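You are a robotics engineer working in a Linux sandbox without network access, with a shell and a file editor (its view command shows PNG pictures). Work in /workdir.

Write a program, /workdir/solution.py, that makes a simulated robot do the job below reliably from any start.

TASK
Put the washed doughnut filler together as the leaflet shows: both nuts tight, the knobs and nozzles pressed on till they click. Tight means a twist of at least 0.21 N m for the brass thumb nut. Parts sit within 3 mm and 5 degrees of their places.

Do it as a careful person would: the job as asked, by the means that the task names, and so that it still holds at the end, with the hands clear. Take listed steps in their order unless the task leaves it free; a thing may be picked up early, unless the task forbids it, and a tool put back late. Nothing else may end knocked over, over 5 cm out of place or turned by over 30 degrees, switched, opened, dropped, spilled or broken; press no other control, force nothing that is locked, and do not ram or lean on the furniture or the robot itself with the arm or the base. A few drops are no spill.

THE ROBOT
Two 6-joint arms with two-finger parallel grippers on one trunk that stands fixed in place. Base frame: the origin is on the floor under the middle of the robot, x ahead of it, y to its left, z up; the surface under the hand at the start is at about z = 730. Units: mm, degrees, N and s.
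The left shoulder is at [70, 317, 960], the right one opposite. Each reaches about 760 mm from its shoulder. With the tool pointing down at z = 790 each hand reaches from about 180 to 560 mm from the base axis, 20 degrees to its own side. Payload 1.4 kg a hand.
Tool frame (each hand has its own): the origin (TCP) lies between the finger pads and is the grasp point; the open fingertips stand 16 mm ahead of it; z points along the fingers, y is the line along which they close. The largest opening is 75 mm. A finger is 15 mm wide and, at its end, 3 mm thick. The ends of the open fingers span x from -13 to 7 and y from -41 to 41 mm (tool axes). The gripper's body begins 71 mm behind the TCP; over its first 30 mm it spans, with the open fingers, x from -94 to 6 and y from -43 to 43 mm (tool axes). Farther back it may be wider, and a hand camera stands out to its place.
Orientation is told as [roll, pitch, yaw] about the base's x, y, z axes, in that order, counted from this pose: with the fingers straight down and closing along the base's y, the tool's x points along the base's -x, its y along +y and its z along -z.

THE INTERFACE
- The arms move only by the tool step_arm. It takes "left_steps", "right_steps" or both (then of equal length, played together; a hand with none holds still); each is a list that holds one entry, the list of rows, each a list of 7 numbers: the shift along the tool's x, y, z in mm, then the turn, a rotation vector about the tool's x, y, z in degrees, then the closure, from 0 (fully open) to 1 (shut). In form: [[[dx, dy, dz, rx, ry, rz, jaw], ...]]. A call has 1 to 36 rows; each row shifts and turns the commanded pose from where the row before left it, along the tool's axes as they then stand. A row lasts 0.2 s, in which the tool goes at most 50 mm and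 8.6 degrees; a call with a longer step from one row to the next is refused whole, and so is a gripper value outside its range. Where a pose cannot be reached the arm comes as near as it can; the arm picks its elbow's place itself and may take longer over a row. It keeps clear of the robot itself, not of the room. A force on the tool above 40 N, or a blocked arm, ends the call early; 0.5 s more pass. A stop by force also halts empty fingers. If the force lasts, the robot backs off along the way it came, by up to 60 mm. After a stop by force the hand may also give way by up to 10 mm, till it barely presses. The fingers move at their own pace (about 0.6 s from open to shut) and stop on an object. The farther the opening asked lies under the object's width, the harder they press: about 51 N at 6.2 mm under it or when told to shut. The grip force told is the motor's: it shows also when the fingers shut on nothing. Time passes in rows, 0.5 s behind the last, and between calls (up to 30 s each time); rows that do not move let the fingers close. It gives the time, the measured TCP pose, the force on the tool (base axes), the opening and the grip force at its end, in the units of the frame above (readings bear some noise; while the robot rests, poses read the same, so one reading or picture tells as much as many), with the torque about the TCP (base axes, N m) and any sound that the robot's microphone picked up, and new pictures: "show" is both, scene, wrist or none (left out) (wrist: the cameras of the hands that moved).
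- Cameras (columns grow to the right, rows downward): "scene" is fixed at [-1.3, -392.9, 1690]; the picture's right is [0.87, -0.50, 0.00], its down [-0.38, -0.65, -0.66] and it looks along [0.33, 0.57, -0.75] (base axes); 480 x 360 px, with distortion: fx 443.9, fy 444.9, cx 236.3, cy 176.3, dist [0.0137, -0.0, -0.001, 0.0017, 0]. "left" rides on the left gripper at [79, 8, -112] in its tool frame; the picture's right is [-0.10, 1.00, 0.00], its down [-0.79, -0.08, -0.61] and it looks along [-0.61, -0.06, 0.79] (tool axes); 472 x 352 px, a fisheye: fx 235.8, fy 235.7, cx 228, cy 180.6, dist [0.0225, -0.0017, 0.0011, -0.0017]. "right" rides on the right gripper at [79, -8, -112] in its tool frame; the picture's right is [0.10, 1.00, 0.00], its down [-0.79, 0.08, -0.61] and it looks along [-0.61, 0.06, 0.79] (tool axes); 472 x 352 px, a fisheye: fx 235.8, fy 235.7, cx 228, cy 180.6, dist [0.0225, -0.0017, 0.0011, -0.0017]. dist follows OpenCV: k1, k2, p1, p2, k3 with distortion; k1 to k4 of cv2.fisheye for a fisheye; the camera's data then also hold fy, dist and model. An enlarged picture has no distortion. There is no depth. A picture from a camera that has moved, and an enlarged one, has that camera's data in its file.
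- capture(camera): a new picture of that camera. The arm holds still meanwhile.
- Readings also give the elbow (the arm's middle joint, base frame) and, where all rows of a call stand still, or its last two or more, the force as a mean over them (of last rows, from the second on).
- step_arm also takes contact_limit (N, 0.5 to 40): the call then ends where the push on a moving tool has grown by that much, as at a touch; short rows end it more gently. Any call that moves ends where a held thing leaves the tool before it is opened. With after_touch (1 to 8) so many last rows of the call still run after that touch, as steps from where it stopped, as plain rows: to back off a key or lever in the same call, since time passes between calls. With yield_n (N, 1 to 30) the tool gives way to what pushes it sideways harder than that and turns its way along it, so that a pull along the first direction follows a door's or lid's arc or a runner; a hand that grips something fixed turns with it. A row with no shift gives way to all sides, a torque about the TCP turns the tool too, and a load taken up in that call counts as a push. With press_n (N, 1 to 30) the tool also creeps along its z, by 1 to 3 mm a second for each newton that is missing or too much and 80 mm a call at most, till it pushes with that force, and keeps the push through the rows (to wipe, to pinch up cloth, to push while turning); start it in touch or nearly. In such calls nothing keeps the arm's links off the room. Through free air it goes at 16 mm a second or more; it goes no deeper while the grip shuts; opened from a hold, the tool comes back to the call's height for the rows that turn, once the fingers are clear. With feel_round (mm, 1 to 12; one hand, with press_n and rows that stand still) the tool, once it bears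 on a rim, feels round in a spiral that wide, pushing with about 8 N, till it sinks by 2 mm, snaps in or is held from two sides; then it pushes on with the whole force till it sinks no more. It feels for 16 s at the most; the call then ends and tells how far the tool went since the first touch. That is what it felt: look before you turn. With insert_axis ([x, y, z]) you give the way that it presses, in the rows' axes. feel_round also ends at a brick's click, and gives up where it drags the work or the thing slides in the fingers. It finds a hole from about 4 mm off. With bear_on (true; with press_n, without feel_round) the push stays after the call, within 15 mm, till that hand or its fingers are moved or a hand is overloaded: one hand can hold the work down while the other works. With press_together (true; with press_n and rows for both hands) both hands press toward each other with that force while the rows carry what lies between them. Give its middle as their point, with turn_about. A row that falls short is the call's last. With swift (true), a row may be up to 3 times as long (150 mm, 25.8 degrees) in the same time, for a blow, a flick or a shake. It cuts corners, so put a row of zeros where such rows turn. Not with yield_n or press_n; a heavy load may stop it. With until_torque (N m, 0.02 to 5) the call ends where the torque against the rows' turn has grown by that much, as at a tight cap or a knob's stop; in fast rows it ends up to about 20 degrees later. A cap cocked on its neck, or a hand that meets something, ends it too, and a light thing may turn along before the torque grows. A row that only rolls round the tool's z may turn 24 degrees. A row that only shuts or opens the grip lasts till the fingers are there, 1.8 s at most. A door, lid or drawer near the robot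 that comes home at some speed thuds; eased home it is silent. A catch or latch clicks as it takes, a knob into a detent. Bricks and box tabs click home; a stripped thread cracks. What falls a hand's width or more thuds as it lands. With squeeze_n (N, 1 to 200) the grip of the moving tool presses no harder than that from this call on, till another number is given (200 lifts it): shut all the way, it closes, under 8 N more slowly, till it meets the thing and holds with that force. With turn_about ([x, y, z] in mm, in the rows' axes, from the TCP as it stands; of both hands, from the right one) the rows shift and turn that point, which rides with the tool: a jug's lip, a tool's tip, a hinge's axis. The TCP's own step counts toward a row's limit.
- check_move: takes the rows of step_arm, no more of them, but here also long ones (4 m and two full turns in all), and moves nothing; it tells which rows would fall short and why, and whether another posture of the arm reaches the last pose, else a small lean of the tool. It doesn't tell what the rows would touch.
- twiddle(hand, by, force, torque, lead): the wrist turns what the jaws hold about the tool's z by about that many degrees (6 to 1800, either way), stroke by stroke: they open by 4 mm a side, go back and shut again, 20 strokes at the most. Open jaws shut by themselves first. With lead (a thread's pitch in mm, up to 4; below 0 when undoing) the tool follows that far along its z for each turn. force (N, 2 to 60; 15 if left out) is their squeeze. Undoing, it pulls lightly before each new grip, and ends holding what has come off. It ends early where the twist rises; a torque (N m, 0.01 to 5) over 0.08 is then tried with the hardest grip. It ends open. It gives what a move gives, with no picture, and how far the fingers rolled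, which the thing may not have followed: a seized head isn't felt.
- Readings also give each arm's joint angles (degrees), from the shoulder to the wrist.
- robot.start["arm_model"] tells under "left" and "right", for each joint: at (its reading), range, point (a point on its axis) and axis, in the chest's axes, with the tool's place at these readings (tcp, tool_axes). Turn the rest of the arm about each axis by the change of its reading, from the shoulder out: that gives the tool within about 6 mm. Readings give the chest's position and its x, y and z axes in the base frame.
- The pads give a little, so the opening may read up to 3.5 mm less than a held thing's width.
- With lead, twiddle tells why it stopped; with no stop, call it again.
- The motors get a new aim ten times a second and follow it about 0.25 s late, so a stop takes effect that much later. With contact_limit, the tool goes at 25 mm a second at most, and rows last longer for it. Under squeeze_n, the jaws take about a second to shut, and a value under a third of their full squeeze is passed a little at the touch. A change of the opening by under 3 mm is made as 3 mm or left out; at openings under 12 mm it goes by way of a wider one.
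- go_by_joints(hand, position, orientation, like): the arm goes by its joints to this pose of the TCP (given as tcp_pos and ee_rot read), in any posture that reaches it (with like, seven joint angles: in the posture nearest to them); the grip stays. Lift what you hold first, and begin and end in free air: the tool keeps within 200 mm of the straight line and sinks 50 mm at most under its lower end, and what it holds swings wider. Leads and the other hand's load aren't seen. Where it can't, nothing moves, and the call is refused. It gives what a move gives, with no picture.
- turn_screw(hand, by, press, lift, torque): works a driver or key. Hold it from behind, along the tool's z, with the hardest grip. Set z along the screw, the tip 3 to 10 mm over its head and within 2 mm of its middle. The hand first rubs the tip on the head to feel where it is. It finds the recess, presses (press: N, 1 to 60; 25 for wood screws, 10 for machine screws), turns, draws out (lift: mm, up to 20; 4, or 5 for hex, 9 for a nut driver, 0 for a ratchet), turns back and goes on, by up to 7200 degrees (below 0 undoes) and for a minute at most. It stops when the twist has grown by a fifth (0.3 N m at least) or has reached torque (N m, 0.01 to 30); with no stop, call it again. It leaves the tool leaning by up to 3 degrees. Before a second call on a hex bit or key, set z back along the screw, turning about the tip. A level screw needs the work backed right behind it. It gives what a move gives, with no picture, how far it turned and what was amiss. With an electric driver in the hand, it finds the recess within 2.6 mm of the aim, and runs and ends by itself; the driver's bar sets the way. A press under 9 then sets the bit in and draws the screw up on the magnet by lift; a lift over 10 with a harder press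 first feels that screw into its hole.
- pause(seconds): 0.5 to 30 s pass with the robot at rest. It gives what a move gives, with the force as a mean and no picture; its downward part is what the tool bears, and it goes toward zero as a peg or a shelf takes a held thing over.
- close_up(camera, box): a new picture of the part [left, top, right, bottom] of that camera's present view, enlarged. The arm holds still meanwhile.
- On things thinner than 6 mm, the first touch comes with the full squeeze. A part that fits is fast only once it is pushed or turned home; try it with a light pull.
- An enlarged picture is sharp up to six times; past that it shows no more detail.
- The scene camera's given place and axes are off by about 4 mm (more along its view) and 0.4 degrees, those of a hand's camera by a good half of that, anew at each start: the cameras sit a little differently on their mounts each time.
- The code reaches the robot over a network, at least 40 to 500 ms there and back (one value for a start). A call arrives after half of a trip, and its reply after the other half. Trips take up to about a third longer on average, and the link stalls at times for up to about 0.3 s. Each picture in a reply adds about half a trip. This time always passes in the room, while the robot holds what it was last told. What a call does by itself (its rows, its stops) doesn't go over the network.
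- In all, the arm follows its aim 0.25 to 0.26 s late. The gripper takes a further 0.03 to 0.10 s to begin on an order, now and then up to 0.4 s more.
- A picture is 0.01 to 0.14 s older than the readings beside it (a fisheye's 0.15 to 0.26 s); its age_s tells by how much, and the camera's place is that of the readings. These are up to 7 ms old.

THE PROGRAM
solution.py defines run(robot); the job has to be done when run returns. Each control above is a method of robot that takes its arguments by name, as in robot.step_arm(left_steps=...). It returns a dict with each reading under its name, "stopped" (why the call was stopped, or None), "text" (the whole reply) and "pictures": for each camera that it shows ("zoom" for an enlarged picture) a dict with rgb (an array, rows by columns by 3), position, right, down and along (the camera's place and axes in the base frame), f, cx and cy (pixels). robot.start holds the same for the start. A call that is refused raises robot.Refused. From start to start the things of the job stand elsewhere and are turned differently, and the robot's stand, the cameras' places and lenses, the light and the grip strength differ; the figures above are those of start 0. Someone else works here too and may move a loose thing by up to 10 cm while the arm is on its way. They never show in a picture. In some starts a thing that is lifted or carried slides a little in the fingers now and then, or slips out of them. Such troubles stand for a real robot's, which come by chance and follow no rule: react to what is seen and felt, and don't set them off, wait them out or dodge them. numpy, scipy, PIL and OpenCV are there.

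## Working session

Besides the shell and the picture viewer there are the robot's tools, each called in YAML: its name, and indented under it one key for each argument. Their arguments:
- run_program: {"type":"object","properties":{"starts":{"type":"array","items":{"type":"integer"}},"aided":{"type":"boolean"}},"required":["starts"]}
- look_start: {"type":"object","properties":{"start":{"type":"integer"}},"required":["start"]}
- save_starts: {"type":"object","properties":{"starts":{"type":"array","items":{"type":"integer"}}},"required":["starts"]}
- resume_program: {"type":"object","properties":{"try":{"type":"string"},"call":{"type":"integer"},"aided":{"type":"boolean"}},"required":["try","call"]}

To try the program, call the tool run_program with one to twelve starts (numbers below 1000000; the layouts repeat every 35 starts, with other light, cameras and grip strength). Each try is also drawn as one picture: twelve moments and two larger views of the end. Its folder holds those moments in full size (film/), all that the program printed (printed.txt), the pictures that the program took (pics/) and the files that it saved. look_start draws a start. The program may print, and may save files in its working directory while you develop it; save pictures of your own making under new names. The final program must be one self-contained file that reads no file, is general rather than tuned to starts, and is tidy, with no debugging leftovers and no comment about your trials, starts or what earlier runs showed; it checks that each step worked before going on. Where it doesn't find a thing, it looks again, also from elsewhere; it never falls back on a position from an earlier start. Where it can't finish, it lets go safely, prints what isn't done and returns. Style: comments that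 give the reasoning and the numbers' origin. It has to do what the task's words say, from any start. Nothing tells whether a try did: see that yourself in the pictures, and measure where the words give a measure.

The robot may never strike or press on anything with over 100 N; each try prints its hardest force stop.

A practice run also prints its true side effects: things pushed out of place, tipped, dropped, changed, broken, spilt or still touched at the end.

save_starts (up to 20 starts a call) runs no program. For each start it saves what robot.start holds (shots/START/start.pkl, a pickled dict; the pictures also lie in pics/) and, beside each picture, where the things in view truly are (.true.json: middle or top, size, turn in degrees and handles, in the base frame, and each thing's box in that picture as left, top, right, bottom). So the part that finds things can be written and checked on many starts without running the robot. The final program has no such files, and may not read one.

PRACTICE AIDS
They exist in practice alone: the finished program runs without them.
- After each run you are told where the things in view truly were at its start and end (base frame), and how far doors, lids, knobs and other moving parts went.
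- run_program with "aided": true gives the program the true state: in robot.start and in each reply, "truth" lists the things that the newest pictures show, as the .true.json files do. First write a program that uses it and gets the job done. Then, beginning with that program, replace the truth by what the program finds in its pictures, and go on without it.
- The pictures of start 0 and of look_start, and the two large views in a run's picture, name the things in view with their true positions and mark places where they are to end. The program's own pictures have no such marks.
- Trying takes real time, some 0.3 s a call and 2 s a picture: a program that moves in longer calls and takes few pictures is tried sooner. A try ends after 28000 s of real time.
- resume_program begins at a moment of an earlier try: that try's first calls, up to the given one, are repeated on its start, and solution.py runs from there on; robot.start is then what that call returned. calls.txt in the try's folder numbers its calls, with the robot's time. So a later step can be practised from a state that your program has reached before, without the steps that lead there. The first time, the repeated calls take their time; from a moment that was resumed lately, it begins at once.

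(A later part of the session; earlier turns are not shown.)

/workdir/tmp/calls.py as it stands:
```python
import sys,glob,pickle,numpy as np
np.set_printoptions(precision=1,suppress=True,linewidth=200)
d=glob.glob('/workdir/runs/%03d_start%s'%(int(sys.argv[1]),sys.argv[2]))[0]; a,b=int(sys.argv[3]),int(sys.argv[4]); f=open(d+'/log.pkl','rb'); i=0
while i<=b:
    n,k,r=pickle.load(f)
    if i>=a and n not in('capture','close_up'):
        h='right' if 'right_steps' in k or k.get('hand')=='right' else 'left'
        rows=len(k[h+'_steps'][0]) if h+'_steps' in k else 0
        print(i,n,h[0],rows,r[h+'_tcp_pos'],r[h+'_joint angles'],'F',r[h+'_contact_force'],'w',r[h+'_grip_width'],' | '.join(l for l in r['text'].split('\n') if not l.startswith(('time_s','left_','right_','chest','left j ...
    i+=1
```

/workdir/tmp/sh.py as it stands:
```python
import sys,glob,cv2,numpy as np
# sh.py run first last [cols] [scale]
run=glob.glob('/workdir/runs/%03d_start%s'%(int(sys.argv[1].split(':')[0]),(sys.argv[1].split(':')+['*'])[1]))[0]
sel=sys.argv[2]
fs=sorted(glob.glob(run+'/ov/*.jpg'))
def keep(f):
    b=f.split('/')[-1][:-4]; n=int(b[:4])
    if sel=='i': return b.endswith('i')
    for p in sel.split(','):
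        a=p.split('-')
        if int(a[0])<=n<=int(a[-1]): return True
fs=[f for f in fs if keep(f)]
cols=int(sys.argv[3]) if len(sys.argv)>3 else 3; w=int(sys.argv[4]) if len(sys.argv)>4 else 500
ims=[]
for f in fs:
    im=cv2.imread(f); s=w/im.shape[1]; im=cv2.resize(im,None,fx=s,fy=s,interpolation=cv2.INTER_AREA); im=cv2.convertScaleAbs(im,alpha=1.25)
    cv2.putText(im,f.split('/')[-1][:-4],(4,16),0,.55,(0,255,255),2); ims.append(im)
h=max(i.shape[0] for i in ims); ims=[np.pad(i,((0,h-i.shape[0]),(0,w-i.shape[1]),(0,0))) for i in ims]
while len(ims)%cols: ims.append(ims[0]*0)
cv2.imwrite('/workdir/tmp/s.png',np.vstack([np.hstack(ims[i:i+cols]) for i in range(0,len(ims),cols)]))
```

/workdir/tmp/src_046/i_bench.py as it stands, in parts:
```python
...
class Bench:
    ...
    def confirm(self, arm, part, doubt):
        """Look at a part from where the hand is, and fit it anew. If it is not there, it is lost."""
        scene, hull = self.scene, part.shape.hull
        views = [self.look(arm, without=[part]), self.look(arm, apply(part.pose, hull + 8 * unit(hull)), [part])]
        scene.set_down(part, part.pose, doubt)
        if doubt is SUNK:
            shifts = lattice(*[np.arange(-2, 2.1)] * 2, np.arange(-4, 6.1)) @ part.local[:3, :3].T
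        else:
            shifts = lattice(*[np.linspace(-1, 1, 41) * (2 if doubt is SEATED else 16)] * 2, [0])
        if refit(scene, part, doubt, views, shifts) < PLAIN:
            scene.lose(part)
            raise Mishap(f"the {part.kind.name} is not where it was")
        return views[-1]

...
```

View /workdir/tmp/s.png

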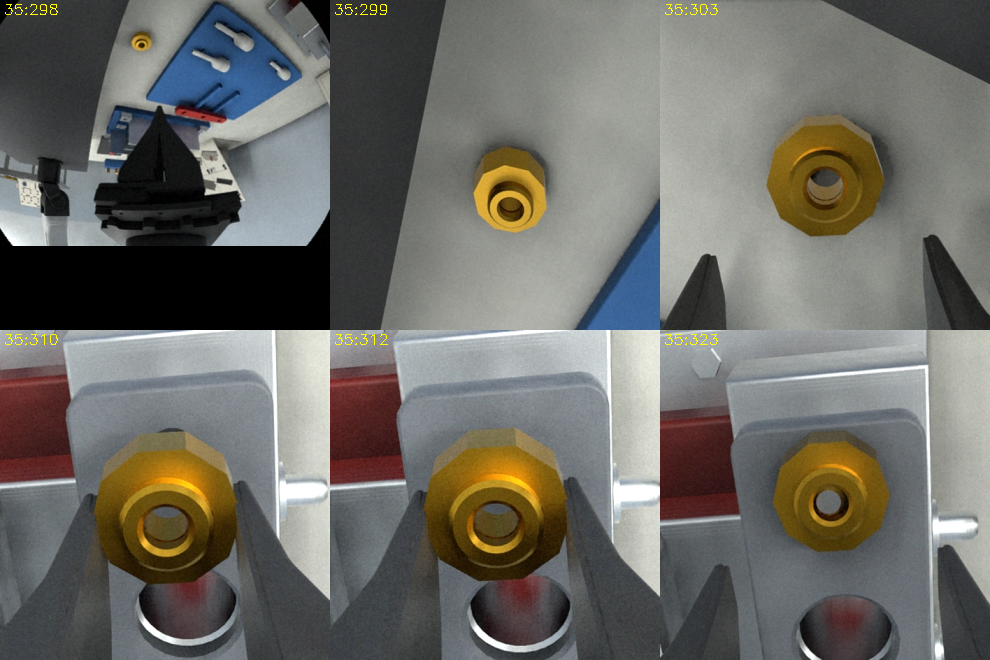

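```bash
cd /workdir && for r in 038 039 040 046; do for d in runs/${r}_start*; do echo -n "$(basename $d): "; grep -e MISHAP $d/dev.log | sed -e 's/^ *\([0-9]*\) .*MISHAP/\1/' -e 's/the //g' -e 's/ out of fingers//' -e 's/is not where it was/moved/' | cut -c1-40 | tr '\n' ';' | cut -c1-230; grep -q 'ALL DONE' $d/dev.log && echo " OK" || echo " --"; done; done 2>&1 | paste -sd' ' | sed -e 's/ \(0[34][0-9]_start\)/\n\1/g'
```

```text
038_start0: 578 piston does not sit right;650 knob does not sit right;665 knob does not sit right;705 knob does not sit right;718 knob does not sit right;  OK
038_start1: 666 knob does not sit right;705 knob does not sit right;  OK
038_start10: 127 stopped in row 7 (left hand): force ;127 ball lies where it cannot be got at;127 ball lies where it cannot be got at;127 ball lies where it cannot be got at;127 ball lies where it cannot be got at;127 ball lies where it cannot  --
038_start11: 184 barrel moved;205 barrel moved;226 barrel moved;248 barrel moved;268 barrel moved;287 barrel moved;  --
038_start2: 103 ball lies where it cannot be got at;103 ball lies where it cannot be got at;103 ball lies where it cannot be got at;103 ball lies where it cannot be got at;103 ball lies where it cannot be got at;103 ball lies where it cannot   --
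038_start3: 175 arm did not get where it was sent;175 ball lies where it cannot be got at;175 ball lies where it cannot be got at;175 ball lies where it cannot be got at;175 ball lies where it cannot be got at;175 ball lies where it cannot be  --
038_start4: 111 stopped in row 7 (left hand): force ;132 ball lies where it cannot be got at;132 ball lies where it cannot be got at;132 ball lies where it cannot be got at;132 ball lies where it cannot be got at;132 ball lies where it cannot  --
038_start5: 233 nut moved;661 knob does not sit right;674 knob does not sit right;  OK
038_start6: 771 knob does not sit right;  OK
038_start7: 274 barrel lies where it cannot be got a;867 knob does not sit right;880 knob does not sit right;  OK
038_start8: 247 nut lies where it cannot be got at;247 nut lies where it cannot be got at;247 nut lies where it cannot be got at;247 nut lies where it cannot be got at;247 nut lies where it cannot be got at;247 nut lies where it cannot be got  --
038_start9: 196 barrel moved;  OK
039_start11: 178 barrel moved;  OK
039_start12:  OK
039_start13: 790 nozzle moved;893 nozzle does not go in;949 there is no clear way;949 there is no clear way;949 there is no clear way;949 there is no clear way;949 there is no clear way;949 there is no clear way;949 there is no clear way;949 t  --
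039_start14:  OK
039_start16: 351 nut lies where it cannot be got at;898 fingers missed nozzle;  OK
039_start17:  OK
039_start18: 174 barrel moved;  --
039_start2: 225 piston does not go in;876 stopped in row 1 (left hand): force ;  OK
039_start38: 352 nut moved;390 no nut is to be seen;396 a move was refused: it found no way ;397 a move was refused: it found no way ;398 a move was refused: it found no way ;400 arm fell short;402 arm fell short;404 arm fell short;  --
039_start39:  OK
039_start45: 186 there is no clear way;186 there is no clear way;186 there is no clear way;186 there is no clear way;186 there is no clear way;186 there is no clear way;186 there is no clear way;186 there is no clear way;186 there is no clear   --
039_start8: 273 nut moved;789 nozzle moved;  --
040_start15: 576 bar moved;  OK
040_start19:  OK
040_start40: 249 nut moved;  OK
040_start41: 652 bar moved;669 a pose is out of reach;  OK
040_start42: 176 barrel moved;712 piston sticks on its way in;724 piston sticks on its way in;770 piston sticks on its way in;807 piston sticks on its way in;840 piston sticks on its way in;882 piston sticks on its way in;  --
040_start43: 284 arm did not get where it was sent;289 arm did not get where it was sent;294 arm did not get where it was sent;299 arm did not get where it was sent;304 arm did not get where it was sent;309 arm did not get where it was sent;  --
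040_start44: 196 barrel moved;  OK
040_start48: 717 nozzle slipped;802 arm did not get where it was sent;816 arm did not get where it was sent;831 arm did not get where it was sent;846 arm did not get where it was sent;858 arm did not get where it was sent;936 arm did not get w  --
040_start53: 599 piston sticks on its way in;831 fingers missed nozzle;843 nozzle slipped;  OK
040_start73: 229 barrel moved;347 nut moved;  OK
040_start74: 139 barrel slipped;187 barrel slipped;202 barrel moved;671 bar moved;925 nozzle moved;956 arm did not get where it was sent;959 stopped in row 22 (left hand): arm w;984 stopped in row 34 (left hand): arm w;1008 arm did not get whe  --
040_start80: 629 piston does not go in;  OK
046_start109:  OK
046_start20: 132 ball lies where it cannot be got at;  OK
046_start21: 328 nut moved;  OK
046_start22:  OK
046_start23: 592 piston lies where it cannot be got a;592 piston lies where it cannot be got a;592 piston lies where it cannot be got a;592 piston lies where it cannot be got a;592 piston lies where it cannot be got a;592 piston lies where it   --
046_start24: 130 barrel moved;1075 stopped in row 5 (left hand): held ;1078 nozzle moved;1091 nozzle lies where it cannot be got ;1091 nozzle lies where it cannot be got ;1091 nozzle lies where it cannot be got ;1091 nozzle lies where it canno  --
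046_start25: 756 nozzle slipped;865 nozzle sticks on its way in;901 nozzle moved;923 stopped in row 1 (left hand): force ;987 nozzle lies where it cannot be got a;987 nozzle lies where it cannot be got a;987 nozzle lies where it cannot be got   --
046_start26: 184 barrel moved;318 nut moved;917 fingers missed nozzle;989 nozzle does not go in;990 nozzle cannot be brought there as it;991 nozzle cannot be brought there as it;992 nozzle cannot be brought there as it;993 nozzle cannot be bro  --
046_start35: 132 barrel moved;290 nut slipped;575 arm did not get where it was sent;606 arm did not get where it was sent;637 arm did not get where it was sent;668 arm did not get where it was sent;699 arm did not get where it was sent;730 arm  --
046_start77: 231 piston slipped;417 plate moved;428 plate lies where it cannot be got at;444 plate lies where it cannot be got at;460 plate lies where it cannot be got at;473 plate lies where it cannot be got at;484 plate lies where it cannot   --
046_start78: 250 nut lies otherwise than it seemed;257 nut moved;806 nozzle sticks on its way in;835 nozzle has slid too far in fingers;  OK
046_start83: 280 nut moved;832 nozzle does not go in;  OK
```

```bash
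cd /workdir && cat tmp/t16.py | head -40; python tmp/t16.py '046_*' 2>&1 | cut -c1-200 | head -60
```

```text
import glob,re,collections,numpy as np,sys
def vec(s,i=0): return [float(v) for v in re.findall(r'\[(.*?)\]',s)[i].split()]
for f in sorted(glob.glob('/workdir/runs/%s/dev.log'%sys.argv[1])):
    kind=None; row=[]
    for l in open(f):
        if ' STEP ' in l: kind=l.split()[-1]
        if kind!='nozzle': continue
        if ' plan ' in l:
            g=re.findall(r'\((.*?)\|z (.*?)\|',l)[1]; row=[f.split('/')[3][:11],l.split()[0],'g',g[0],g[1]]; taps=0; sl=[]
        if ' inhand ' in l: ih=vec(l); room=l.split()[-1]
        if ' tap ' in l: taps+=1; tap=vec(l,2)
        if ' slide ' in l: sl.append(vec(l))
        if (' half on ' in l or 'MISHAP' in l) and row and taps:
            print(*row,'ih %.1f %.1f p%.1f'%(ih[0],ih[2],ih[4]),'room',room,'taps',taps,np.round(tap,1),'slide',np.round(sl[-1],1) if sl else '', '->',np.round(vec(l),1) if 'half' in l else 'FAIL'); row=[]
046_start10 691 g 11.0,0.0,33.5 -0.98,0.00,-0.22 ih -0.7 -1.5 p0.9 room 5.89 taps 1 [ 0.6  0.5 12.4] slide [-0.9  0.9  5.4] -> [0.5 0.1 7.1]
046_start10 747 g 10.8,0.0,30.9 -0.97,0.00,-0.26 ih 0.7 -0.1 p0.0 room 4.86 taps 1 [ 0.7  0.6 10.8] slide [-0.1  1.4  3.8] -> [1.  0.6 7.2]
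046_start10 801 g 11.0,0.0,33.5 -0.98,0.00,-0.22 ih 0.1 -0.2 p0.0 room 4.14 taps 1 [ 0.2  0.2 10.1] slide [ 0.5 -0.5  3.5] -> [ 2.  -0.2  7.2]
046_start20 743 g 10.7,0.0,28.4 -0.95,0.00,-0.30 ih -0.1 -1.5 p-1.4 room 4.37 taps 1 [ 1.5  0.7 11.5] slide [2.2 1.2 4.8] -> [0.3 0.1 5.2]
046_start20 781 g 10.8,0.0,30.9 -0.97,0.00,-0.26 ih -0.8 -0.3 p-0.7 room 4.72 taps 1 [ 1.2 -0.6 11.9] slide [ 1.4 -0.6  5. ] -> [1.  0.4 6.2]
046_start20 816 g 10.8,0.0,30.9 -0.97,0.00,-0.26 ih -0.4 0.4 p-0.2 room 5.68 taps 1 [ 0.5  0.6 11.5] slide [1.2 1.4 4.6] -> [ 0.5 -0.2  6.2]
046_start21 865 g 10.7,0.0,28.4 -0.95,0.00,-0.30 ih -1.7 -0.3 p0.2 room 8.95 taps 1 [ 1.2 -0.  12. ] slide [0.3 0.4 5. ] -> [-0.6 -0.   5.4]
046_start21 904 g 10.7,0.0,28.4 -0.95,0.00,-0.30 ih -0.2 -0.3 p0.4 room 8.03 taps 1 [ 0.8 -0.3 11.6] slide [ 0.9 -0.8  4.3] -> [0.7 0.6 6.2]
046_start21 939 g 10.7,0.0,28.4 -0.95,0.00,-0.30 ih -0.5 0.2 p-0.2 room 7.96 taps 1 [ 0.4 -0.  10.8] slide [1.  0.1 3.2] -> [ 0.3 -0.2  5.2]
046_start22 717 g 10.7,0.0,28.4 -0.95,0.00,-0.30 ih 0.2 0.3 p-0.1 room 7.64 taps 1 [ 0.4 -0.6 11. ] slide [1.2 0.8 3.5] -> [-0.2 -0.1  5.2]
046_start22 774 g 10.7,0.0,28.4 -0.95,0.00,-0.30 ih 2.3 -0.6 p0.0 room 6.06 taps 1 [ 1.  -0.4 12.5] slide [ 1.9 -0.7  4.8] -> [0.1 0.1 5.2]
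046_start22 833 g 8.2,0.0,-13.8 -0.77,0.00,-0.64 ih 3.2 -3.6 p-3.2 room -2.34 taps 1 [ 0.5  0.4 12.7] slide [1.4 1.  5.2] -> [-0.2 -0.3  5.3]
046_start24 902 g 8.5,0.0,-14.2 -0.79,0.00,-0.61 ih 1.8 -1.6 p0.8 room 2.45 taps 1 [ 0.6  0.4 11.9] slide [1.6 0.8 4.9] -> [1.8 0.2 7.1]
046_start24 967 g 8.5,0.0,-14.2 -0.79,0.00,-0.61 ih 0.7 -2.5 p0.7 room 2.44 taps 1 [ 0.6  0.2 12.1] slide [ 1.3 -0.   4.5] -> [2.  0.5 8. ]
046_start24 1036 g 1.4,0.0,-13.6 -0.50,0.00,-0.87 ih 1.9 -4.4 p0.0 room 3.05 taps 4 [ 0.2  0.8 12.9] slide [0.4 0.9 6.2] -> [ 0.6 -0.3 11.3]
046_start25 787 g 11.0,0.0,33.5 -0.98,0.00,-0.22 ih 0.9 -0.5 p-0.3 room 2.64 taps 2 [ 0.4 -0.2 11.6] slide [-0.3 -0.8  5.2] -> [ 2.8 -0.2  8.9]
046_start25 845 g 11.0,0.0,30.5 -0.98,0.00,-0.22 ih 1.4 -0.0 p-0.4 room -0.92 taps 1 [ 0.7  0.4 12.5] slide [-0.7  0.6  7.7] -> FAIL
046_start25 877 g 11.0,0.0,30.5 -0.98,0.00,-0.22 ih -2.2 4.7 p-0.2 room 4.91 taps 1 [-0.6 -0.2  9.9] slide [-0.6  0.4  4.6] -> FAIL
046_start25 950 g 11.0,0.0,33.5 -0.98,0.00,-0.22 ih 0.5 0.2 p0.2 room 3.96 taps 1 [ 0.8  0.7 11.7] slide [0.9 0.9 4.6] -> [0.4 0.4 6.2]
046_start26 917 g 9.5,0.0,10.6 -0.87,0.00,-0.50 ih -0.5 -1.3 p0.7 room 13.50 taps 13 [ 1.2  0.1 13.4] slide  -> FAIL
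046_start78 717 g 11.0,0.0,33.5 -0.98,0.00,-0.22 ih 1.9 0.0 p1.0 room 3.69 taps 2 [-1.3  1.3 12.7] slide [-0.9  2.6  4.2] -> [1.1 0.  8.1]
046_start78 785 g 11.0,0.0,30.5 -0.98,0.00,-0.22 ih 1.2 0.5 p-0.9 room -1.59 taps 1 [-0.1  0.2 11.3] slide [0.6 1.5 6.5] -> FAIL
046_start78 850 g 11.0,0.0,33.5 -0.98,0.00,-0.22 ih -0.3 -0.8 p-0.9 room 2.90 taps 2 [-0.2  0.6 12.8] slide [-0.4  1.4  3.9] -> [1.8 0.4 8. ]
046_start78 918 g 11.0,0.0,33.5 -0.98,0.00,-0.22 ih -0.2 -0.6 p0.2 room 4.15 taps 1 [-0.   0.8 11.3] slide [0.1 3.  2.5] -> [1.3 0.4 7.2]
046_start83 711 g 8.5,0.0,-14.2 -0.79,0.00,-0.61 ih 0.1 -1.6 p0.5 room 3.04 taps 1 [ 0.9  1.  10.4] slide [1.4 0.8 3. ] -> [1.8 0.5 7.2]
046_start83 767 g 8.5,0.0,-14.2 -0.79,0.00,-0.61 ih 3.0 -3.4 p2.9 room 3.09 taps 13 [ 1.5 -1.1 14.1] slide  -> FAIL
046_start83 843 g 8.2,0.0,-13.8 -0.77,0.00,-0.64 ih 1.0 -2.3 p0.7 room 5.17 taps 1 [ 0.3  0.2 12.3] slide [ 1.  -0.6  4.9] -> [1.8 0.6 8.1]
046_start83 903 g 8.5,0.0,-14.2 -0.79,0.00,-0.61 ih 1.8 -1.4 p0.5 room 1.87 taps 1 [ 0.2  1.5 10.9] slide [1.1 1.5 3.7] -> [1.4 0.1 6.9]
```

```bash
cd /workdir && W=170 ./lg 046 25 840 925 | cut -c1-170; python tmp/calls.py 046 25 886 901 2>&1 | cut -c1-150
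```

```text
845 refit nozzle(410,8,750|z -0.97,0.22,0) [0.47 0.47 0.46 0.29 0.41]
845 plan left False 5.06 nozzle(410,8,750|z -0.97,0.22,0) (11,0,30|z -0.98,0,-0.22) (316,280,780|z -1.00,0,0)
849 refit nozzle(411,8,750|z -0.97,0.22,0.01) [0.45 0.47 0.40 0.46 0.21]
849 pick nozzle(411,8,750|z -0.97,0.22,0.01) (381,15,761|z 0.21,-0.05,-0.98) [ 0.79 0.55 0.12 0.05 0.24 -0.02] 3.38
852 gripped 6.50 7.80
856 refit nozzle(283,279,780|z -1.00,0.01,-0.01) [0.51 0.35 0.34 0.47 0.43]
858 refit nozzle(292,281,778|z -1.00,0,0.01) [0.46 0.28 0.45 0.46 0.41]
858 inhand [ 1.35 0.03 -0. -0. -0.41 -0. ] -0.92
862 tap [0. 0. 0.] [ 0.37 -0.2 18.5 ] [ 0.71 0.42 12.53] [-2.00 -0.50 2.00]
863 slide 2 [-1.14 0.69 11.75] 1.71 [-5.90 -0.80 3.20]
864 slide 6 [-0.7 0.13 7.66] 1.21 [-6.90 -0.10 -0.20]
865 slide 6 [-0.69 0.6 7.66] 1.21 [-7.40 -1.40 0.60]
865 MISHAP the nozzle sticks on its way in
870 refit nozzle(410,5,768|z -0.97,0.22,-0.02) [0.57 0.40 0.27 0.41 0.43]
872 refit nozzle(410,7,758|z -0.98,0.22,-0.01) [0.58 0.48 0.58 0.45 0.33]
872 inhand [ 0.1 0.01 -0.37 0.01 -1.2 0.04] 1.73
877 plan left False 7.31 nozzle(410,7,750|z -0.97,0.22,0) (11,0,30|z -0.98,0,-0.22) (316,280,780|z -1.00,0,0)
881 refit nozzle(410,6,750|z -0.97,0.22,0) [0.43 0.45 0.46 0.16 0.34]
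881 pick nozzle(410,6,750|z -0.97,0.22,0) (380,13,761|z 0.21,-0.05,-0.98) [-0.34 -1.61 0.32 0.05 0.24 0.06] 3.23
884 gripped 6.50 7.80
888 refit nozzle(286,279,775|z -1.00,0,-0.01) [0.19 0.32 0.26 0.22 0.30]
890 refit nozzle(292,281,779|z -1.00,0,0) [0.36 0.36 0.28 0.25 0.43]
890 inhand [-2.21 -0.09 4.71 -0.03 -0.19 -0.13] 4.91
894 tap [0. 0. 0.] [-0.45 0.2 19.95] [-0.59 -0.25 9.93] [-1.60 0 -1.40]
895 slide 2 [-0.53 0.61 7.36] 0.81 [-4.10 -0.30 1.20]
896 slide 6 [-0.55 0.36 4.62] 0.20 [-5.50 -0.20 -1.10]
901 refit nozzle(315,281,782|z -1.00,0,0.01) [0 0.10 0.07 0.04 0.08]
901 MISHAP the nozzle is not where it was
901 scan 80 4 0.01 0
912 inspect nozzle [0.50 0.50 0.01 0.01] (332,280,765|z -0.05,0.01,1.00)
912 plan left True 15.40 nozzle(332,280,765|z -0.05,0.01,1.00) (8,0,32|z -0.77,0,-0.64) (410,7,750|z -0.97,0.22,0)
916 refit nozzle(331,279,765|z -0.05,0,1.00) [0.34 0.35 0.13 0.10 0.32]
916 pick nozzle(331,279,765|z -0.05,0,1.00) (325,286,797|z 0.43,-0.66,-0.62) [-0.82 -0.89 0.22 0.18 -0.38 0.64] 1.77
919 call step_arm {} STOP stopped in row 1 (left hand): the force on the tool passed its limit at 40 N (the readings are from after the stop); the commanded pose is now t
921 call step_arm stops so far: 1, the hardest at 40 N F=[0, -0, 1.3] T=[-0.01, 0.04, 0.0] w=6.5
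922 call step_arm stops so far: 1, the hardest at 40 N F=[-1.53, 0, 0.45] T=[-0.03, 0.03, 0.03] w=22.5
923 call step_arm stops so far: 1, the hardest at 40 N F=[0, -0, -1.2] T=[0.01, -0.03, 0.0] w=22.5
923 MISHAP stopped in row 1 (left hand): the force on the tool passed its limit at 40 N (the readings are from after the stop); the commanded pose is now the measured one
923 plan left True 16.00 nozzle(331,279,765|z -0.05,0,1.00) (8,0,35|z -0.77,0,-0.64) (410,7,750|z -0.97,0.22,0)
924 call step_arm stops so far: 1, the hardest at 40 N F=[0.06, -0.21, -0.87] T=[-0.05, -0.03, -0.01] w=22.5
925 call step_arm stops so far: 1, the hardest at 40 N F=[-1, 0, 0.2] T=[-0.01, -0.05, 0.04] w=22.5
886 step_arm l 22 [241.6, 279.9, 787.2] [5.7, 0.9, 0.0, 152.6, 17.4, 91.9, 9.4] F [-0.7, -0.3, -0.3] w 6.5 
889 step_arm l 5 [248.0, 281.7, 791.5] [5.2, 1.5, 0.0, 150.5, 19.2, 91.9, 8.7] F [-0.5, -1.3, 0.0] w 6.5 
891 step_arm l 4 [252.0, 280.7, 792.3] [5.4, 2.3, 0.0, 149.4, 19.6, 91.9, 8.7] F [-1.2, -0.5, 0.0] w 6.5 
892 step_arm l 4 [251.9, 281.0, 792.1] [5.4, 2.4, 0.0, 149.4, 19.6, 91.9, 8.7] F [-0.4, 0.0, 0.5] w 6.5 
893 step_arm l 4 [251.9, 281.0, 792.1] [5.4, 2.4, 0.0, 149.4, 19.6, 91.9, 8.7] F [-0.6, 0.1, -0.2] w 6.5 
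894 step_arm l 8 [261.8, 280.4, 791.5] [5.2, 4.0, 0.0, 147.8, 19.0, 91.8, 8.7] F [-1.6, 0.0, -1.4] w 6.5 
895 step_arm l 6 [264.6, 281.2, 792.5] [5.0, 5.4, 0.0, 145.9, 20.7, 91.8, 8.5] F [-4.1, -0.3, 1.2] w 6.5 
896 step_arm l 10 [267.2, 281.0, 792.0] [4.7, 5.4, 0.0, 146.0, 19.9, 91.6, 8.3] F [-5.5, -0.2, -1.1] w 6.5 
897 step_arm l 8 [264.6, 281.0, 792.2] [4.6, 5.3, 0.0, 146.2, 20.3, 91.2, 8.2] F [-0.8, 0.2, 1.0] w 6.5 
898 step_arm l 1 [264.6, 281.4, 792.2] [4.5, 5.3, 0.0, 146.2, 20.3, 91.2, 8.0] F [0.2, 0.8, 0.5] w 22.5 
899 step_arm l 7 [257.0, 281.7, 837.8] [4.5, -5.5, 0.0, 143.2, 33.4, 91.2, 8.0] F [0.6, 0.6, -0.7] w 22.5 
```

```bash
cd /workdir && python tmp/sh.py 046:25 856,858,888,890,900,901 3 400; python tmp/calls.py 046 25 856 866 2>&1 | cut -c1-150
```

```text
857 step_arm l 5 [251.9, 281.5, 787.2] [5.1, 3.9, 0.0, 149.4, 18.5, 91.8, 8.6] F [-2.0, 0.3, 0.1] w 6.5 
859 step_arm l 4 [258.3, 280.6, 789.2] [5.2, 4.4, 0.0, 148.2, 18.9, 91.9, 8.7] F [0.3, 0.8, 0.3] w 6.5 
860 step_arm l 4 [258.4, 280.6, 789.7] [5.2, 4.1, 0.0, 148.4, 18.7, 92.0, 9.0] F [0.6, -0.4, 0.4] w 6.5 
861 step_arm l 4 [258.0, 280.4, 789.1] [5.3, 4.2, 0.0, 148.5, 18.6, 92.0, 9.0] F [-0.9, 0.2, 0.4] w 6.5 
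862 step_arm l 9 [264.0, 280.9, 789.7] [5.0, 5.6, 0.0, 146.7, 19.3, 91.9, 8.7] F [-2.0, -0.5, 2.0] w 6.5 
863 step_arm l 6 [265.0, 281.2, 788.9] [4.8, 7.3, 0.0, 145.1, 20.7, 91.7, 8.4] F [-5.9, -0.8, 3.2] w 6.5 
864 step_arm l 10 [269.0, 280.6, 789.0] [4.9, 7.5, 0.0, 144.7, 20.3, 91.7, 8.5] F [-6.9, -0.1, -0.2] w 6.5 
865 step_arm l 4 [269.0, 281.0, 789.0] [4.8, 7.5, 0.0, 144.7, 20.3, 91.7, 8.5] F [-7.4, -1.4, 0.6] w 6.5 
866 step_arm l 10 [244.6, 280.6, 788.5] [5.5, 1.5, 0.0, 151.5, 18.2, 91.9, 9.2] F [0.6, 1.0, -1.0] w 6.5 
```

View /workdir/tmp/s.png

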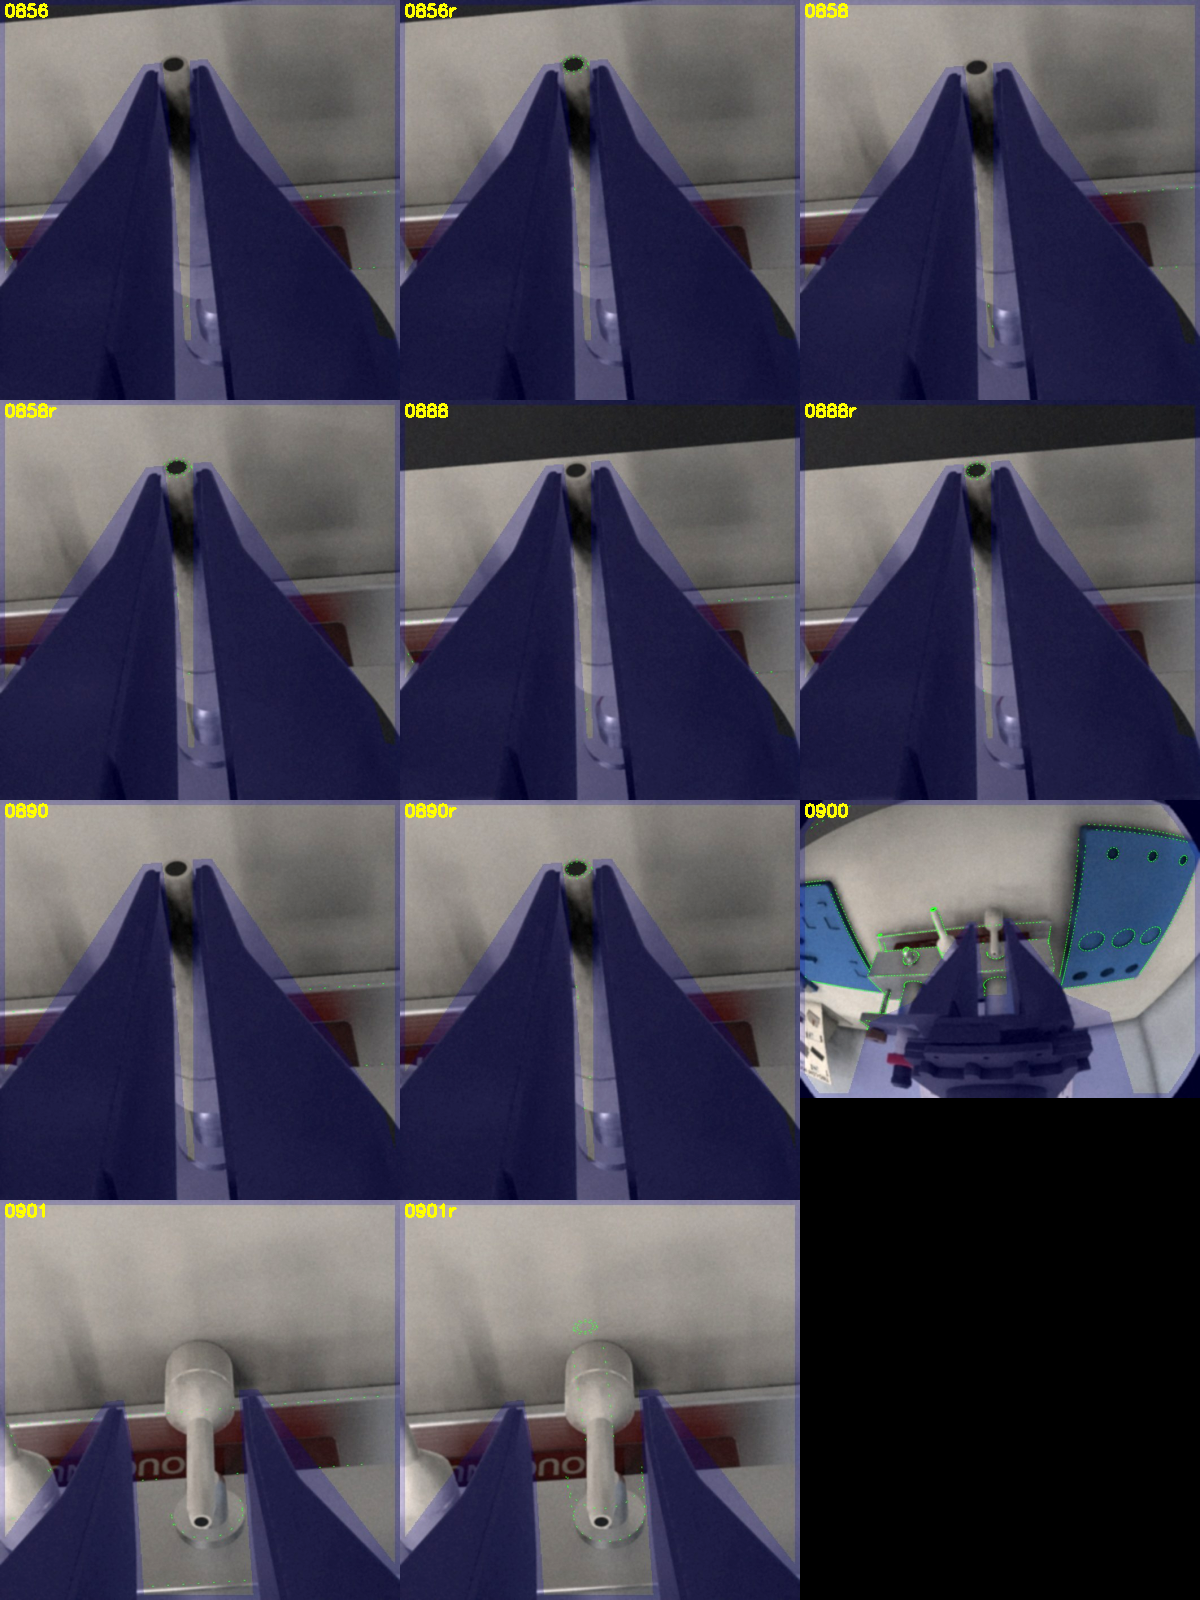

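```bash
cd /workdir && cat > tmp/t30.py <<'E'
import glob,re,sys,numpy as np
for f in sorted(glob.glob('/workdir/runs/0[34]*/dev.log')):
    if int(f.split('/')[3][:3])<30: continue
    kind=None
    for l in open(f):
        if ' pick ' in l:
            m=re.findall(r'(\w*)\((.*?)\|z (.*?)\|x (.*?)\)',l); kind=m[0][0]; z=np.array(m[1][2].split(','),float); x=np.array(m[1][3].split(','),float); g=np.round([-x[2],-z[2]],2)
        if ' inhand ' in l and kind:
            v=np.array(re.findall(r'\[(.*?)\]',l)[0].split(),float)
            if np.hypot(v[0],v[2])>4.2 or abs(v[4])>4: print(f.split('/')[3],l.split()[0],kind,'x %.1f z %.1f pitch %.1f'%(v[0],v[2],v[4]),'gravity at pick (x,z)',g)
E
python tmp/t30.py
```

```text
037_start15 244 piston x -0.4 z -7.1 pitch -0.7 gravity at pick (x,z) [-0.01  1.  ]
037_start15 291 barrel x 0.0 z 12.2 pitch -1.0 gravity at pick (x,z) [-0.49  0.87]
037_start17 116 ball x -1.3 z -1.2 pitch -8.0 gravity at pick (x,z) [0.64 0.77]
037_start19 91 ball x -1.1 z -1.2 pitch -8.0 gravity at pick (x,z) [0.34 0.94]
037_start19 187 barrel x 1.4 z -7.1 pitch 0.2 gravity at pick (x,z) [0.87 0.5 ]
038_start0 214 plate x 0.4 z 4.5 pitch 0.2 gravity at pick (x,z) [0.18 0.98]
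038_start0 495 piston x 0.3 z 12.9 pitch -0.3 gravity at pick (x,z) [0. 1.]
038_start0 553 piston x -5.2 z 1.5 pitch -3.8 gravity at pick (x,z) [-0.  1.]
038_start10 121 ball x 2.6 z -3.7 pitch 0.0 gravity at pick (x,z) [0.34 0.94]
038_start4 104 ball x 0.2 z -4.2 pitch -4.0 gravity at pick (x,z) [0.34 0.94]
038_start5 571 piston x 1.6 z -2.4 pitch 6.6 gravity at pick (x,z) [0.35 0.94]
038_start6 755 knob x -0.6 z -4.7 pitch -0.8 gravity at pick (x,z) [0.17 0.99]
038_start7 491 nut x 2.3 z 4.6 pitch 3.4 gravity at pick (x,z) [-0.33  0.94]
038_start9 99 ball x -1.6 z 0.9 pitch 8.0 gravity at pick (x,z) [0. 1.]
038_start9 118 piston x -5.5 z 1.0 pitch -4.1 gravity at pick (x,z) [-0.01  1.  ]
038_start9 138 ball x -1.9 z 0.1 pitch 8.0 gravity at pick (x,z) [0.34 0.94]
038_start9 302 nut x -2.4 z 2.1 pitch -7.7 gravity at pick (x,z) [-0.49  0.87]
039_start11 545 piston x -1.1 z 2.3 pitch 4.1 gravity at pick (x,z) [0.17 0.99]
039_start12 120 ball x 3.5 z -3.0 pitch -12.0 gravity at pick (x,z) [0.57 0.82]
039_start12 550 piston x -1.0 z 4.0 pitch 4.1 gravity at pick (x,z) [-0.01  1.  ]
039_start12 613 bar x 2.6 z 3.4 pitch -0.4 gravity at pick (x,z) [0.64 0.77]
039_start13 162 barrel x 3.4 z 3.1 pitch -3.3 gravity at pick (x,z) [-0.31  0.95]
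039_start13 837 nozzle x 4.4 z -6.0 pitch 2.2 gravity at pick (x,z) [0.74 0.67]
039_start13 921 nozzle x 4.1 z -4.9 pitch 1.8 gravity at pick (x,z) [0.74 0.67]
039_start14 200 barrel x -10.9 z -7.4 pitch -1.7 gravity at pick (x,z) [0.35 0.94]
039_start14 528 piston x -4.7 z -2.2 pitch -0.4 gravity at pick (x,z) [0.34 0.94]
039_start18 140 ball x 1.8 z -1.5 pitch -12.0 gravity at pick (x,z) [0.5  0.87]
039_start2 158 piston x -3.9 z -4.1 pitch -3.6 gravity at pick (x,z) [0.17 0.99]
039_start2 281 barrel x -2.4 z 3.5 pitch -0.1 gravity at pick (x,z) [0. 1.]
039_start2 375 plate x -5.6 z -3.0 pitch -0.2 gravity at pick (x,z) [0.18 0.98]
039_start38 167 ball x 2.1 z -6.4 pitch -12.0 gravity at pick (x,z) [0.71 0.71]
039_start38 296 nut x -3.4 z 2.8 pitch 1.5 gravity at pick (x,z) [0.5  0.87]
039_start38 345 nut x -0.7 z 0.1 pitch 10.9 gravity at pick (x,z) [0.62 0.74]
039_start39 495 piston x -2.5 z -5.1 pitch -1.4 gravity at pick (x,z) [0.17 0.99]
039_start39 791 nozzle x 0.7 z -4.9 pitch 3.9 gravity at pick (x,z) [0.07 1.  ]
039_start45 120 ball x -0.1 z -2.7 pitch -12.0 gravity at pick (x,z) [0. 1.]
040_start15 737 nozzle x 1.1 z -4.4 pitch 2.9 gravity at pick (x,z) [0.08 1.  ]
040_start15 799 nozzle x 2.4 z -4.1 pitch 3.2 gravity at pick (x,z) [0.07 1.  ]
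040_start40 601 bar x -3.9 z -2.4 pitch -0.9 gravity at pick (x,z) [0.34 0.94]
040_start42 456 nut x 0.4 z 3.8 pitch -4.1 gravity at pick (x,z) [-0.34  0.94]
040_start42 706 piston x 2.7 z 7.1 pitch 15.9 gravity at pick (x,z) [0.34 0.94]
040_start42 718 piston x -5.2 z -3.4 pitch -14.0 gravity at pick (x,z) [0.34 0.94]
040_start42 867 piston x 3.6 z -1.4 pitch 4.0 gravity at pick (x,z) [0.34 0.94]
040_start44 119 piston x -7.0 z -2.7 pitch -4.5 gravity at pick (x,z) [0.17 0.98]
040_start44 223 barrel x 5.0 z 2.6 pitch 1.6 gravity at pick (x,z) [0.35 0.93]
040_start44 307 nut x -0.9 z 4.0 pitch 4.4 gravity at pick (x,z) [-0.49  0.87]
040_start48 125 ball x -1.7 z -2.1 pitch -12.0 gravity at pick (x,z) [0.34 0.94]
040_start48 523 piston x 1.3 z -5.2 pitch -0.8 gravity at pick (x,z) [-0.18  0.98]
040_start53 300 nut x 3.6 z -3.5 pitch 0.4 gravity at pick (x,z) [0.64 0.77]
040_start53 592 piston x 0.8 z 4.2 pitch 7.4 gravity at pick (x,z) [0.17 0.99]
040_start53 605 piston x -2.6 z -5.9 pitch -7.5 gravity at pick (x,z) [0.17 0.99]
040_start73 214 barrel x 0.5 z 7.3 pitch 0.7 gravity at pick (x,z) [0.34 0.94]
040_start73 306 nut x -2.6 z 3.9 pitch 1.4 gravity at pick (x,z) [0.5  0.87]
040_start73 693 piston x 6.7 z 4.3 pitch -0.5 gravity at pick (x,z) [0.5  0.86]
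040_start74 164 barrel x -4.2 z 0.9 pitch -0.0 gravity at pick (x,z) [0.33 0.94]
040_start74 303 nut x -1.9 z 2.0 pitch -4.0 gravity at pick (x,z) [0.15 0.99]
040_start80 121 ball x 3.6 z -2.0 pitch -12.0 gravity at pick (x,z) [0.34 0.94]
040_start80 194 barrel x 3.7 z 6.2 pitch 2.1 gravity at pick (x,z) [-0.01  1.  ]
040_start80 636 piston x 5.0 z -5.8 pitch 2.8 gravity at pick (x,z) [0. 1.]
040_start80 898 nozzle x 1.4 z 2.4 pitch -4.4 gravity at pick (x,z) [-0.1   0.99]
046_start109 165 barrel x -4.3 z 0.2 pitch 0.1 gravity at pick (x,z) [0.34 0.94]
046_start21 431 nut x -8.0 z 3.7 pitch 2.6 gravity at pick (x,z) [-0.5   0.87]
046_start21 695 piston x -3.2 z -3.0 pitch -0.2 gravity at pick (x,z) [0.17 0.99]
046_start21 727 piston x -3.8 z -3.1 pitch -1.2 gravity at pick (x,z) [0.34 0.94]
046_start21 764 bar x -6.3 z 1.9 pitch -0.1 gravity at pick (x,z) [0.64 0.76]
046_start22 192 piston x -3.9 z -2.1 pitch -4.7 gravity at pick (x,z) [0.17 0.98]
046_start22 533 piston x -4.0 z 4.0 pitch -0.1 gravity at pick (x,z) [0.18 0.98]
046_start22 850 nozzle x 3.2 z -3.6 pitch -3.2 gravity at pick (x,z) [0.65 0.76]
046_start23 192 barrel x 4.9 z -0.9 pitch -1.5 gravity at pick (x,z) [0.65 0.76]
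046_start24 561 piston x -2.1 z 3.4 pitch -4.6 gravity at pick (x,z) [0.17 0.98]
046_start24 662 piston x 3.3 z 1.1 pitch -5.0 gravity at pick (x,z) [0.34 0.94]
046_start24 1026 nozzle x 3.3 z -3.2 pitch 0.4 gravity at pick (x,z) [0.7  0.71]
046_start24 1049 nozzle x 1.9 z -4.4 pitch 0.0 gravity at pick (x,z) [-0.5   0.87]
046_start25 890 nozzle x -2.2 z 4.7 pitch -0.2 gravity at pick (x,z) [0.21 0.98]
046_start26 82 ball x -1.2 z -1.1 pitch -12.0 gravity at pick (x,z) [0.57 0.82]
046_start26 124 piston x -5.7 z 4.1 pitch 1.4 gravity at pick (x,z) [0.34 0.94]
046_start26 174 ball x 6.8 z -2.7 pitch -16.0 gravity at pick (x,z) [-0.34  0.94]
046_start77 163 piston x -1.7 z -4.1 pitch -0.8 gravity at pick (x,z) [0.34 0.94]
046_start78 778 nozzle x 3.2 z -3.0 pitch 4.0 gravity at pick (x,z) [-0.1  1. ]
046_start78 835 nozzle x 5.7 z -2.6 pitch -0.9 gravity at pick (x,z) [0.22 0.98]
046_start83 577 piston x -5.5 z 6.1 pitch 1.8 gravity at pick (x,z) [0.34 0.94]
046_start83 760 nozzle x -0.7 z 2.8 pitch -7.6 gravity at pick (x,z) [-0.05  1.  ]
046_start83 782 nozzle x 3.0 z -3.4 pitch 2.9 gravity at pick (x,z) [0.74 0.68]
```

```bash
cd /workdir && cat src/d_view.py; ls runs/046_start25; ls runs/046_start25/film
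```

```text
# ---------------------------------------------------------------------------------------------
# Pictures
# ---------------------------------------------------------------------------------------------
class View:
    """One picture, and the frame of the camera that took it."""

    def __init__(self, picture, camera, blinds, white=None):
        self.camera, self.pose = camera, camera.pose
        self.focal = np.array([picture["f"], picture.get("fy", picture["f"])], np.float32)
        self.centre = np.array([picture["cx"], picture["cy"]], np.float32)
        self.fisheye = picture["dist"] if picture.get("model") == "fisheye" else None
        rgb = cv2.GaussianBlur(picture["rgb"].astype(np.float32), (0, 0), 0.7)
        self.white = white_of(rgb) if white is None else white
        self.image = np.clip(rgb * (130 / self.white), 0, 255).astype(np.uint8)
        self.grain = 0.4 + 1.5 * np.percentile(norm(np.diff(rgb[::3], axis=1) * 130 / self.white), 35) / 3 ** 0.5
        self.clear = np.zeros(rgb.shape[:2], np.uint8)
        self.clear[4:-4, 4:-4] = 1
        if self.fisheye is not None:   # the lens leaves the corners black, from 1.15 f on
            self.clear &= norm(np.indices(self.clear.shape).T - self.centre[::-1]).T < 1.13 * self.focal[0]
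        for corners in blinds:
            hull = cv2.convexHull(np.clip(self.project(corners), -3000, 3000).astype(np.int32))
            cv2.fillConvexPoly(self.clear, hull, 0)
        self.clear = cv2.erode(self.clear, np.ones((5, 5), np.uint8))
        self.fresh, self.maps = self.clear, {}

    def kept(self, camera, outlines):
        """The view for a later search, blind to the edges that known things account for."""
        view = copy.copy(self)
        view.camera, view.maps, view.fresh = camera, {}, self.fresh.copy()
        for points, tangents, step in outlines:
            ends = self.project(points[:, None] + 0.6 * step * tangents[:, None] * [[-1], [1]])
            cv2.polylines(view.fresh, np.round(ends).astype(np.int32), False, 0, 4)
        return view

    @property
    def eye(self):
        return place_of(self.pose)

    def project(self, points):
        local = (points - self.eye.astype(points.dtype)) @ self.pose[:3, :3].astype(points.dtype)
        if self.fisheye is None:
            scale = 1 / np.maximum(local[..., 2], 1e-3)
        else:
            off_axis = np.hypot(local[..., 0], local[..., 1]) + 1e-6
            theta = np.arctan2(off_axis, local[..., 2])
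            k1, k2, k3, k4 = map(float, self.fisheye)
            square = np.minimum(theta * theta, 1.5)
            scale = theta * (1 + square * (k1 + square * (k2 + square * (k3 + square * k4)))) / off_axis
        return local[..., :2] * scale[..., None] * self.focal + self.centre

    def cell(self, pixels):
        """Row and column of the nearest pixel; outside the picture, of its (masked) border."""
        height, width = self.clear.shape
        return (np.clip(pixels[..., 1] + 0.5, 0, height - 1).astype(int),
                np.clip(pixels[..., 0] + 0.5, 0, width - 1).astype(int))

    def shows(self, points):
        return self.clear[self.cell(self.project(points))] > 0

    def tint(self, points, colour):
        """How like a colour the picture is at these points, from 0 to 1."""
        rgb = self.image[self.cell(self.project(points))] + 3.0
        return np.exp(-0.5 * (norm(rgb / rgb.sum(-1, keepdims=True) - colour) / 0.13) ** 2)

    def lines(self, points, tangents):
        """Where edge samples show: pixels, and unit vectors along and across the edge."""
        pixels = self.project(points)
        along = unit(self.project(points + 0.1 * tangents) - pixels)
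        return pixels, along, along[..., ::-1] * [-1, 1]

    def edges_near(self, lines, doubt):
        """For each sample, how far across it the likeliest edge lies (px) and its weight (0 to 1)."""
        pixels, along, across = lines
        half = int(min(26, 2.5 * doubt.max() + 3))
        steps = np.arange(-half, half + 1.0)
        spots = np.float32(pixels[:, None] + steps[:, None] * across[:, None])
        picture = self.image.astype(np.float32)
        before, middle, after = (cv2.remap(picture, spots + np.float32(side * along[:, None]), None,
                                           cv2.INTER_LINEAR, borderMode=cv2.BORDER_REPLICATE)
                                 for side in (-1.5, 0, 1.5))
        profile = (before + middle + after) / 3
        # Grey levels per pixel across the edge, less what an edge of another direction would add.
        slope = (norm(profile[:, 2:] - profile[:, :-2]) / 2 - 0.2 * norm(after - before)[:, 1:-1]) / 3 ** 0.5
        left, here, right = slope[:, :-2], slope[:, 1:-1], slope[:, 2:]
        peaks = here * (here >= left) * (here >= right)
        steps = steps[2:-2]
        best = np.argmax(np.minimum(peaks, 12) * np.exp(-0.5 * (steps / doubt[:, None]) ** 2), 1)
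        left, here, right, peak = (a[np.arange(len(best)), best] for a in (left, here, right, peaks))
        miss = steps[best] + np.clip(0.5 * (left - right) / (left - 2 * here + right - 1e-6), -0.5, 0.5)
        return miss, self.strength(peak) / (1 + (miss / (0.8 * doubt)) ** 2) ** 2

    def strength(self, slope):
        """0 for a slope that the picture's grain may give, 1 for one that is surely an edge."""
        return np.clip((slope - self.grain) / (1 + self.grain), 0, 1)

    def edge_maps(self, slack):
        """For each of 8 directions: is there such an edge within `slack` px, beyond chance?"""
        if slack not in self.maps:
            dx, dy = (cv2.Sobel(self.image, cv2.CV_32F, 1 - i, i, scale=1 / 8) for i in (0, 1))
            xx, xy, yy = ((a * b).mean(2) for a, b in ((dx, dx), (dx, dy), (dy, dy)))
            layers = []
            for a in np.arange(8) * np.pi / 8:
                square = np.abs(xx * np.cos(a) ** 2 + xy * np.sin(2 * a) + yy * np.sin(a) ** 2)
                slope = np.sqrt(square) - 2 * np.sqrt(np.abs(xx + yy - square))
                layer = np.float32(self.strength(slope) * self.fresh)
                layer = cv2.dilate(layer, np.ones((2 * slack - 1,) * 2, np.uint8))
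                layers.append(cv2.GaussianBlur(layer, (0, 0), 0.6 * slack))
            layers = np.array(layers)
            self.maps[slack] = np.int8(100 * (layers - 0.7 * layers.mean(0)))
        return self.maps[slack]

    def busy(self, points):
        """How much unexplained edge there is within some 10 px of each point."""
        if "busy" not in self.maps:
            self.maps["busy"] = cv2.blur(self.edge_maps(2).max(0).clip(0).astype(np.uint8), (21, 21))
        return self.maps["busy"][self.cell(self.project(points))] / 100

    def votes(self, points, tangents, offsets, slack):
        """The summed edge evidence for an outline at each of many offsets, and the samples' count."""
        across = self.lines(points, tangents)[2]
        layer = np.round(np.arctan2(across[:, 1], across[:, 0]) * 8 / np.pi).astype(int) % 8
        row, column = self.cell(self.project(np.float32(points) + np.float32(offsets[:, None])))
        clear = self.fresh[row, column]
        return (self.edge_maps(slack)[layer, row, column] * clear).sum(1) / 100, clear.sum(1)


def white_of(rgb):
    """The bench's colour: that of the bright and nearly grey pixels."""
    pixels = rgb[::4, ::4].reshape(-1, 3)
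    pixels = pixels[np.ptp(pixels, axis=1) < 0.22 * pixels.max(1)]
    bright = pixels.sum(1)
    return np.median(pixels[bright > 0.6 * np.percentile(bright, 90)], 0) + 1


calls.txt
ck_prepared.json
ck_prepared.pkl
ck_s00.json
ck_s00.pkl
ck_s01.json
ck_s01.pkl
ck_s02.json
ck_s02.pkl
ck_s03.json
ck_s03.pkl
ck_s04.json
ck_s04.pkl
ck_s05.json
ck_s05.pkl
ck_s06.json
ck_s06.pkl
ck_s07.json
ck_s07.pkl
ck_s08.json
ck_s08.pkl
ck_s09.json
ck_s09.pkl
ck_s10.json
ck_s10.pkl
ck_s11.json
ck_s11.pkl
ck_s12.json
ck_s12.pkl
ck_s13.json
ck_s13.pkl
ck_s14.json
ck_s14.pkl
ck_s15.json
ck_s15.pkl
ck_s16.json
ck_s16.pkl
ck_s17.json
ck_s17.pkl
ck_s18.json
ck_s18.pkl
ck_s19.json
ck_s19.pkl
ck_s20.json
ck_s20.pkl
ck_s21.json
ck_s21.pkl
ck_s22.json
ck_s22.pkl
dev.log
film
film.png
log.pkl
ov
pics
printed.txt
solution.py
00_0s.png
01_55s.png
02_125s.png
03_207s.png
04_300s.png
05_467s.png
06_644s.png
07_937s.png
08_1096s.png
09_1349s.png
10_1579s.png
11_1861s.png
```

```bash
cd /workdir && cat > solution.py <<'E'
import numpy as np, pickle, cv2
def run(robot):
    p=robot.capture(camera='scene')['pictures']['scene']
    cv2.imwrite('a_scene.png',p['rgb'][...,::-1])
    t=np.array(robot.start['left_tcp_pos'])+[35,0,-5]
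    d=t-np.array(p['position']); u=np.array([d@p['right'],d@p['down']])/(d@p['along'])*p['f']+[p['cx'],p['cy']]
    print(u,{k:v for k,v in p.items() if k!='rgb'})
    for h in (30,45):
        box=[int(v) for v in (u[0]-h*4/3,u[1]-h,u[0]+h*4/3,u[1]+h)]
        z=robot.close_up(camera='scene',box=box)['pictures']['zoom']
        print(box,z['rgb'].shape,{k:v for k,v in z.items() if k!='rgb'})
        cv2.imwrite('a_zoom%d.png'%h,z['rgb'][...,::-1])
E
```

```text
(no output)
```

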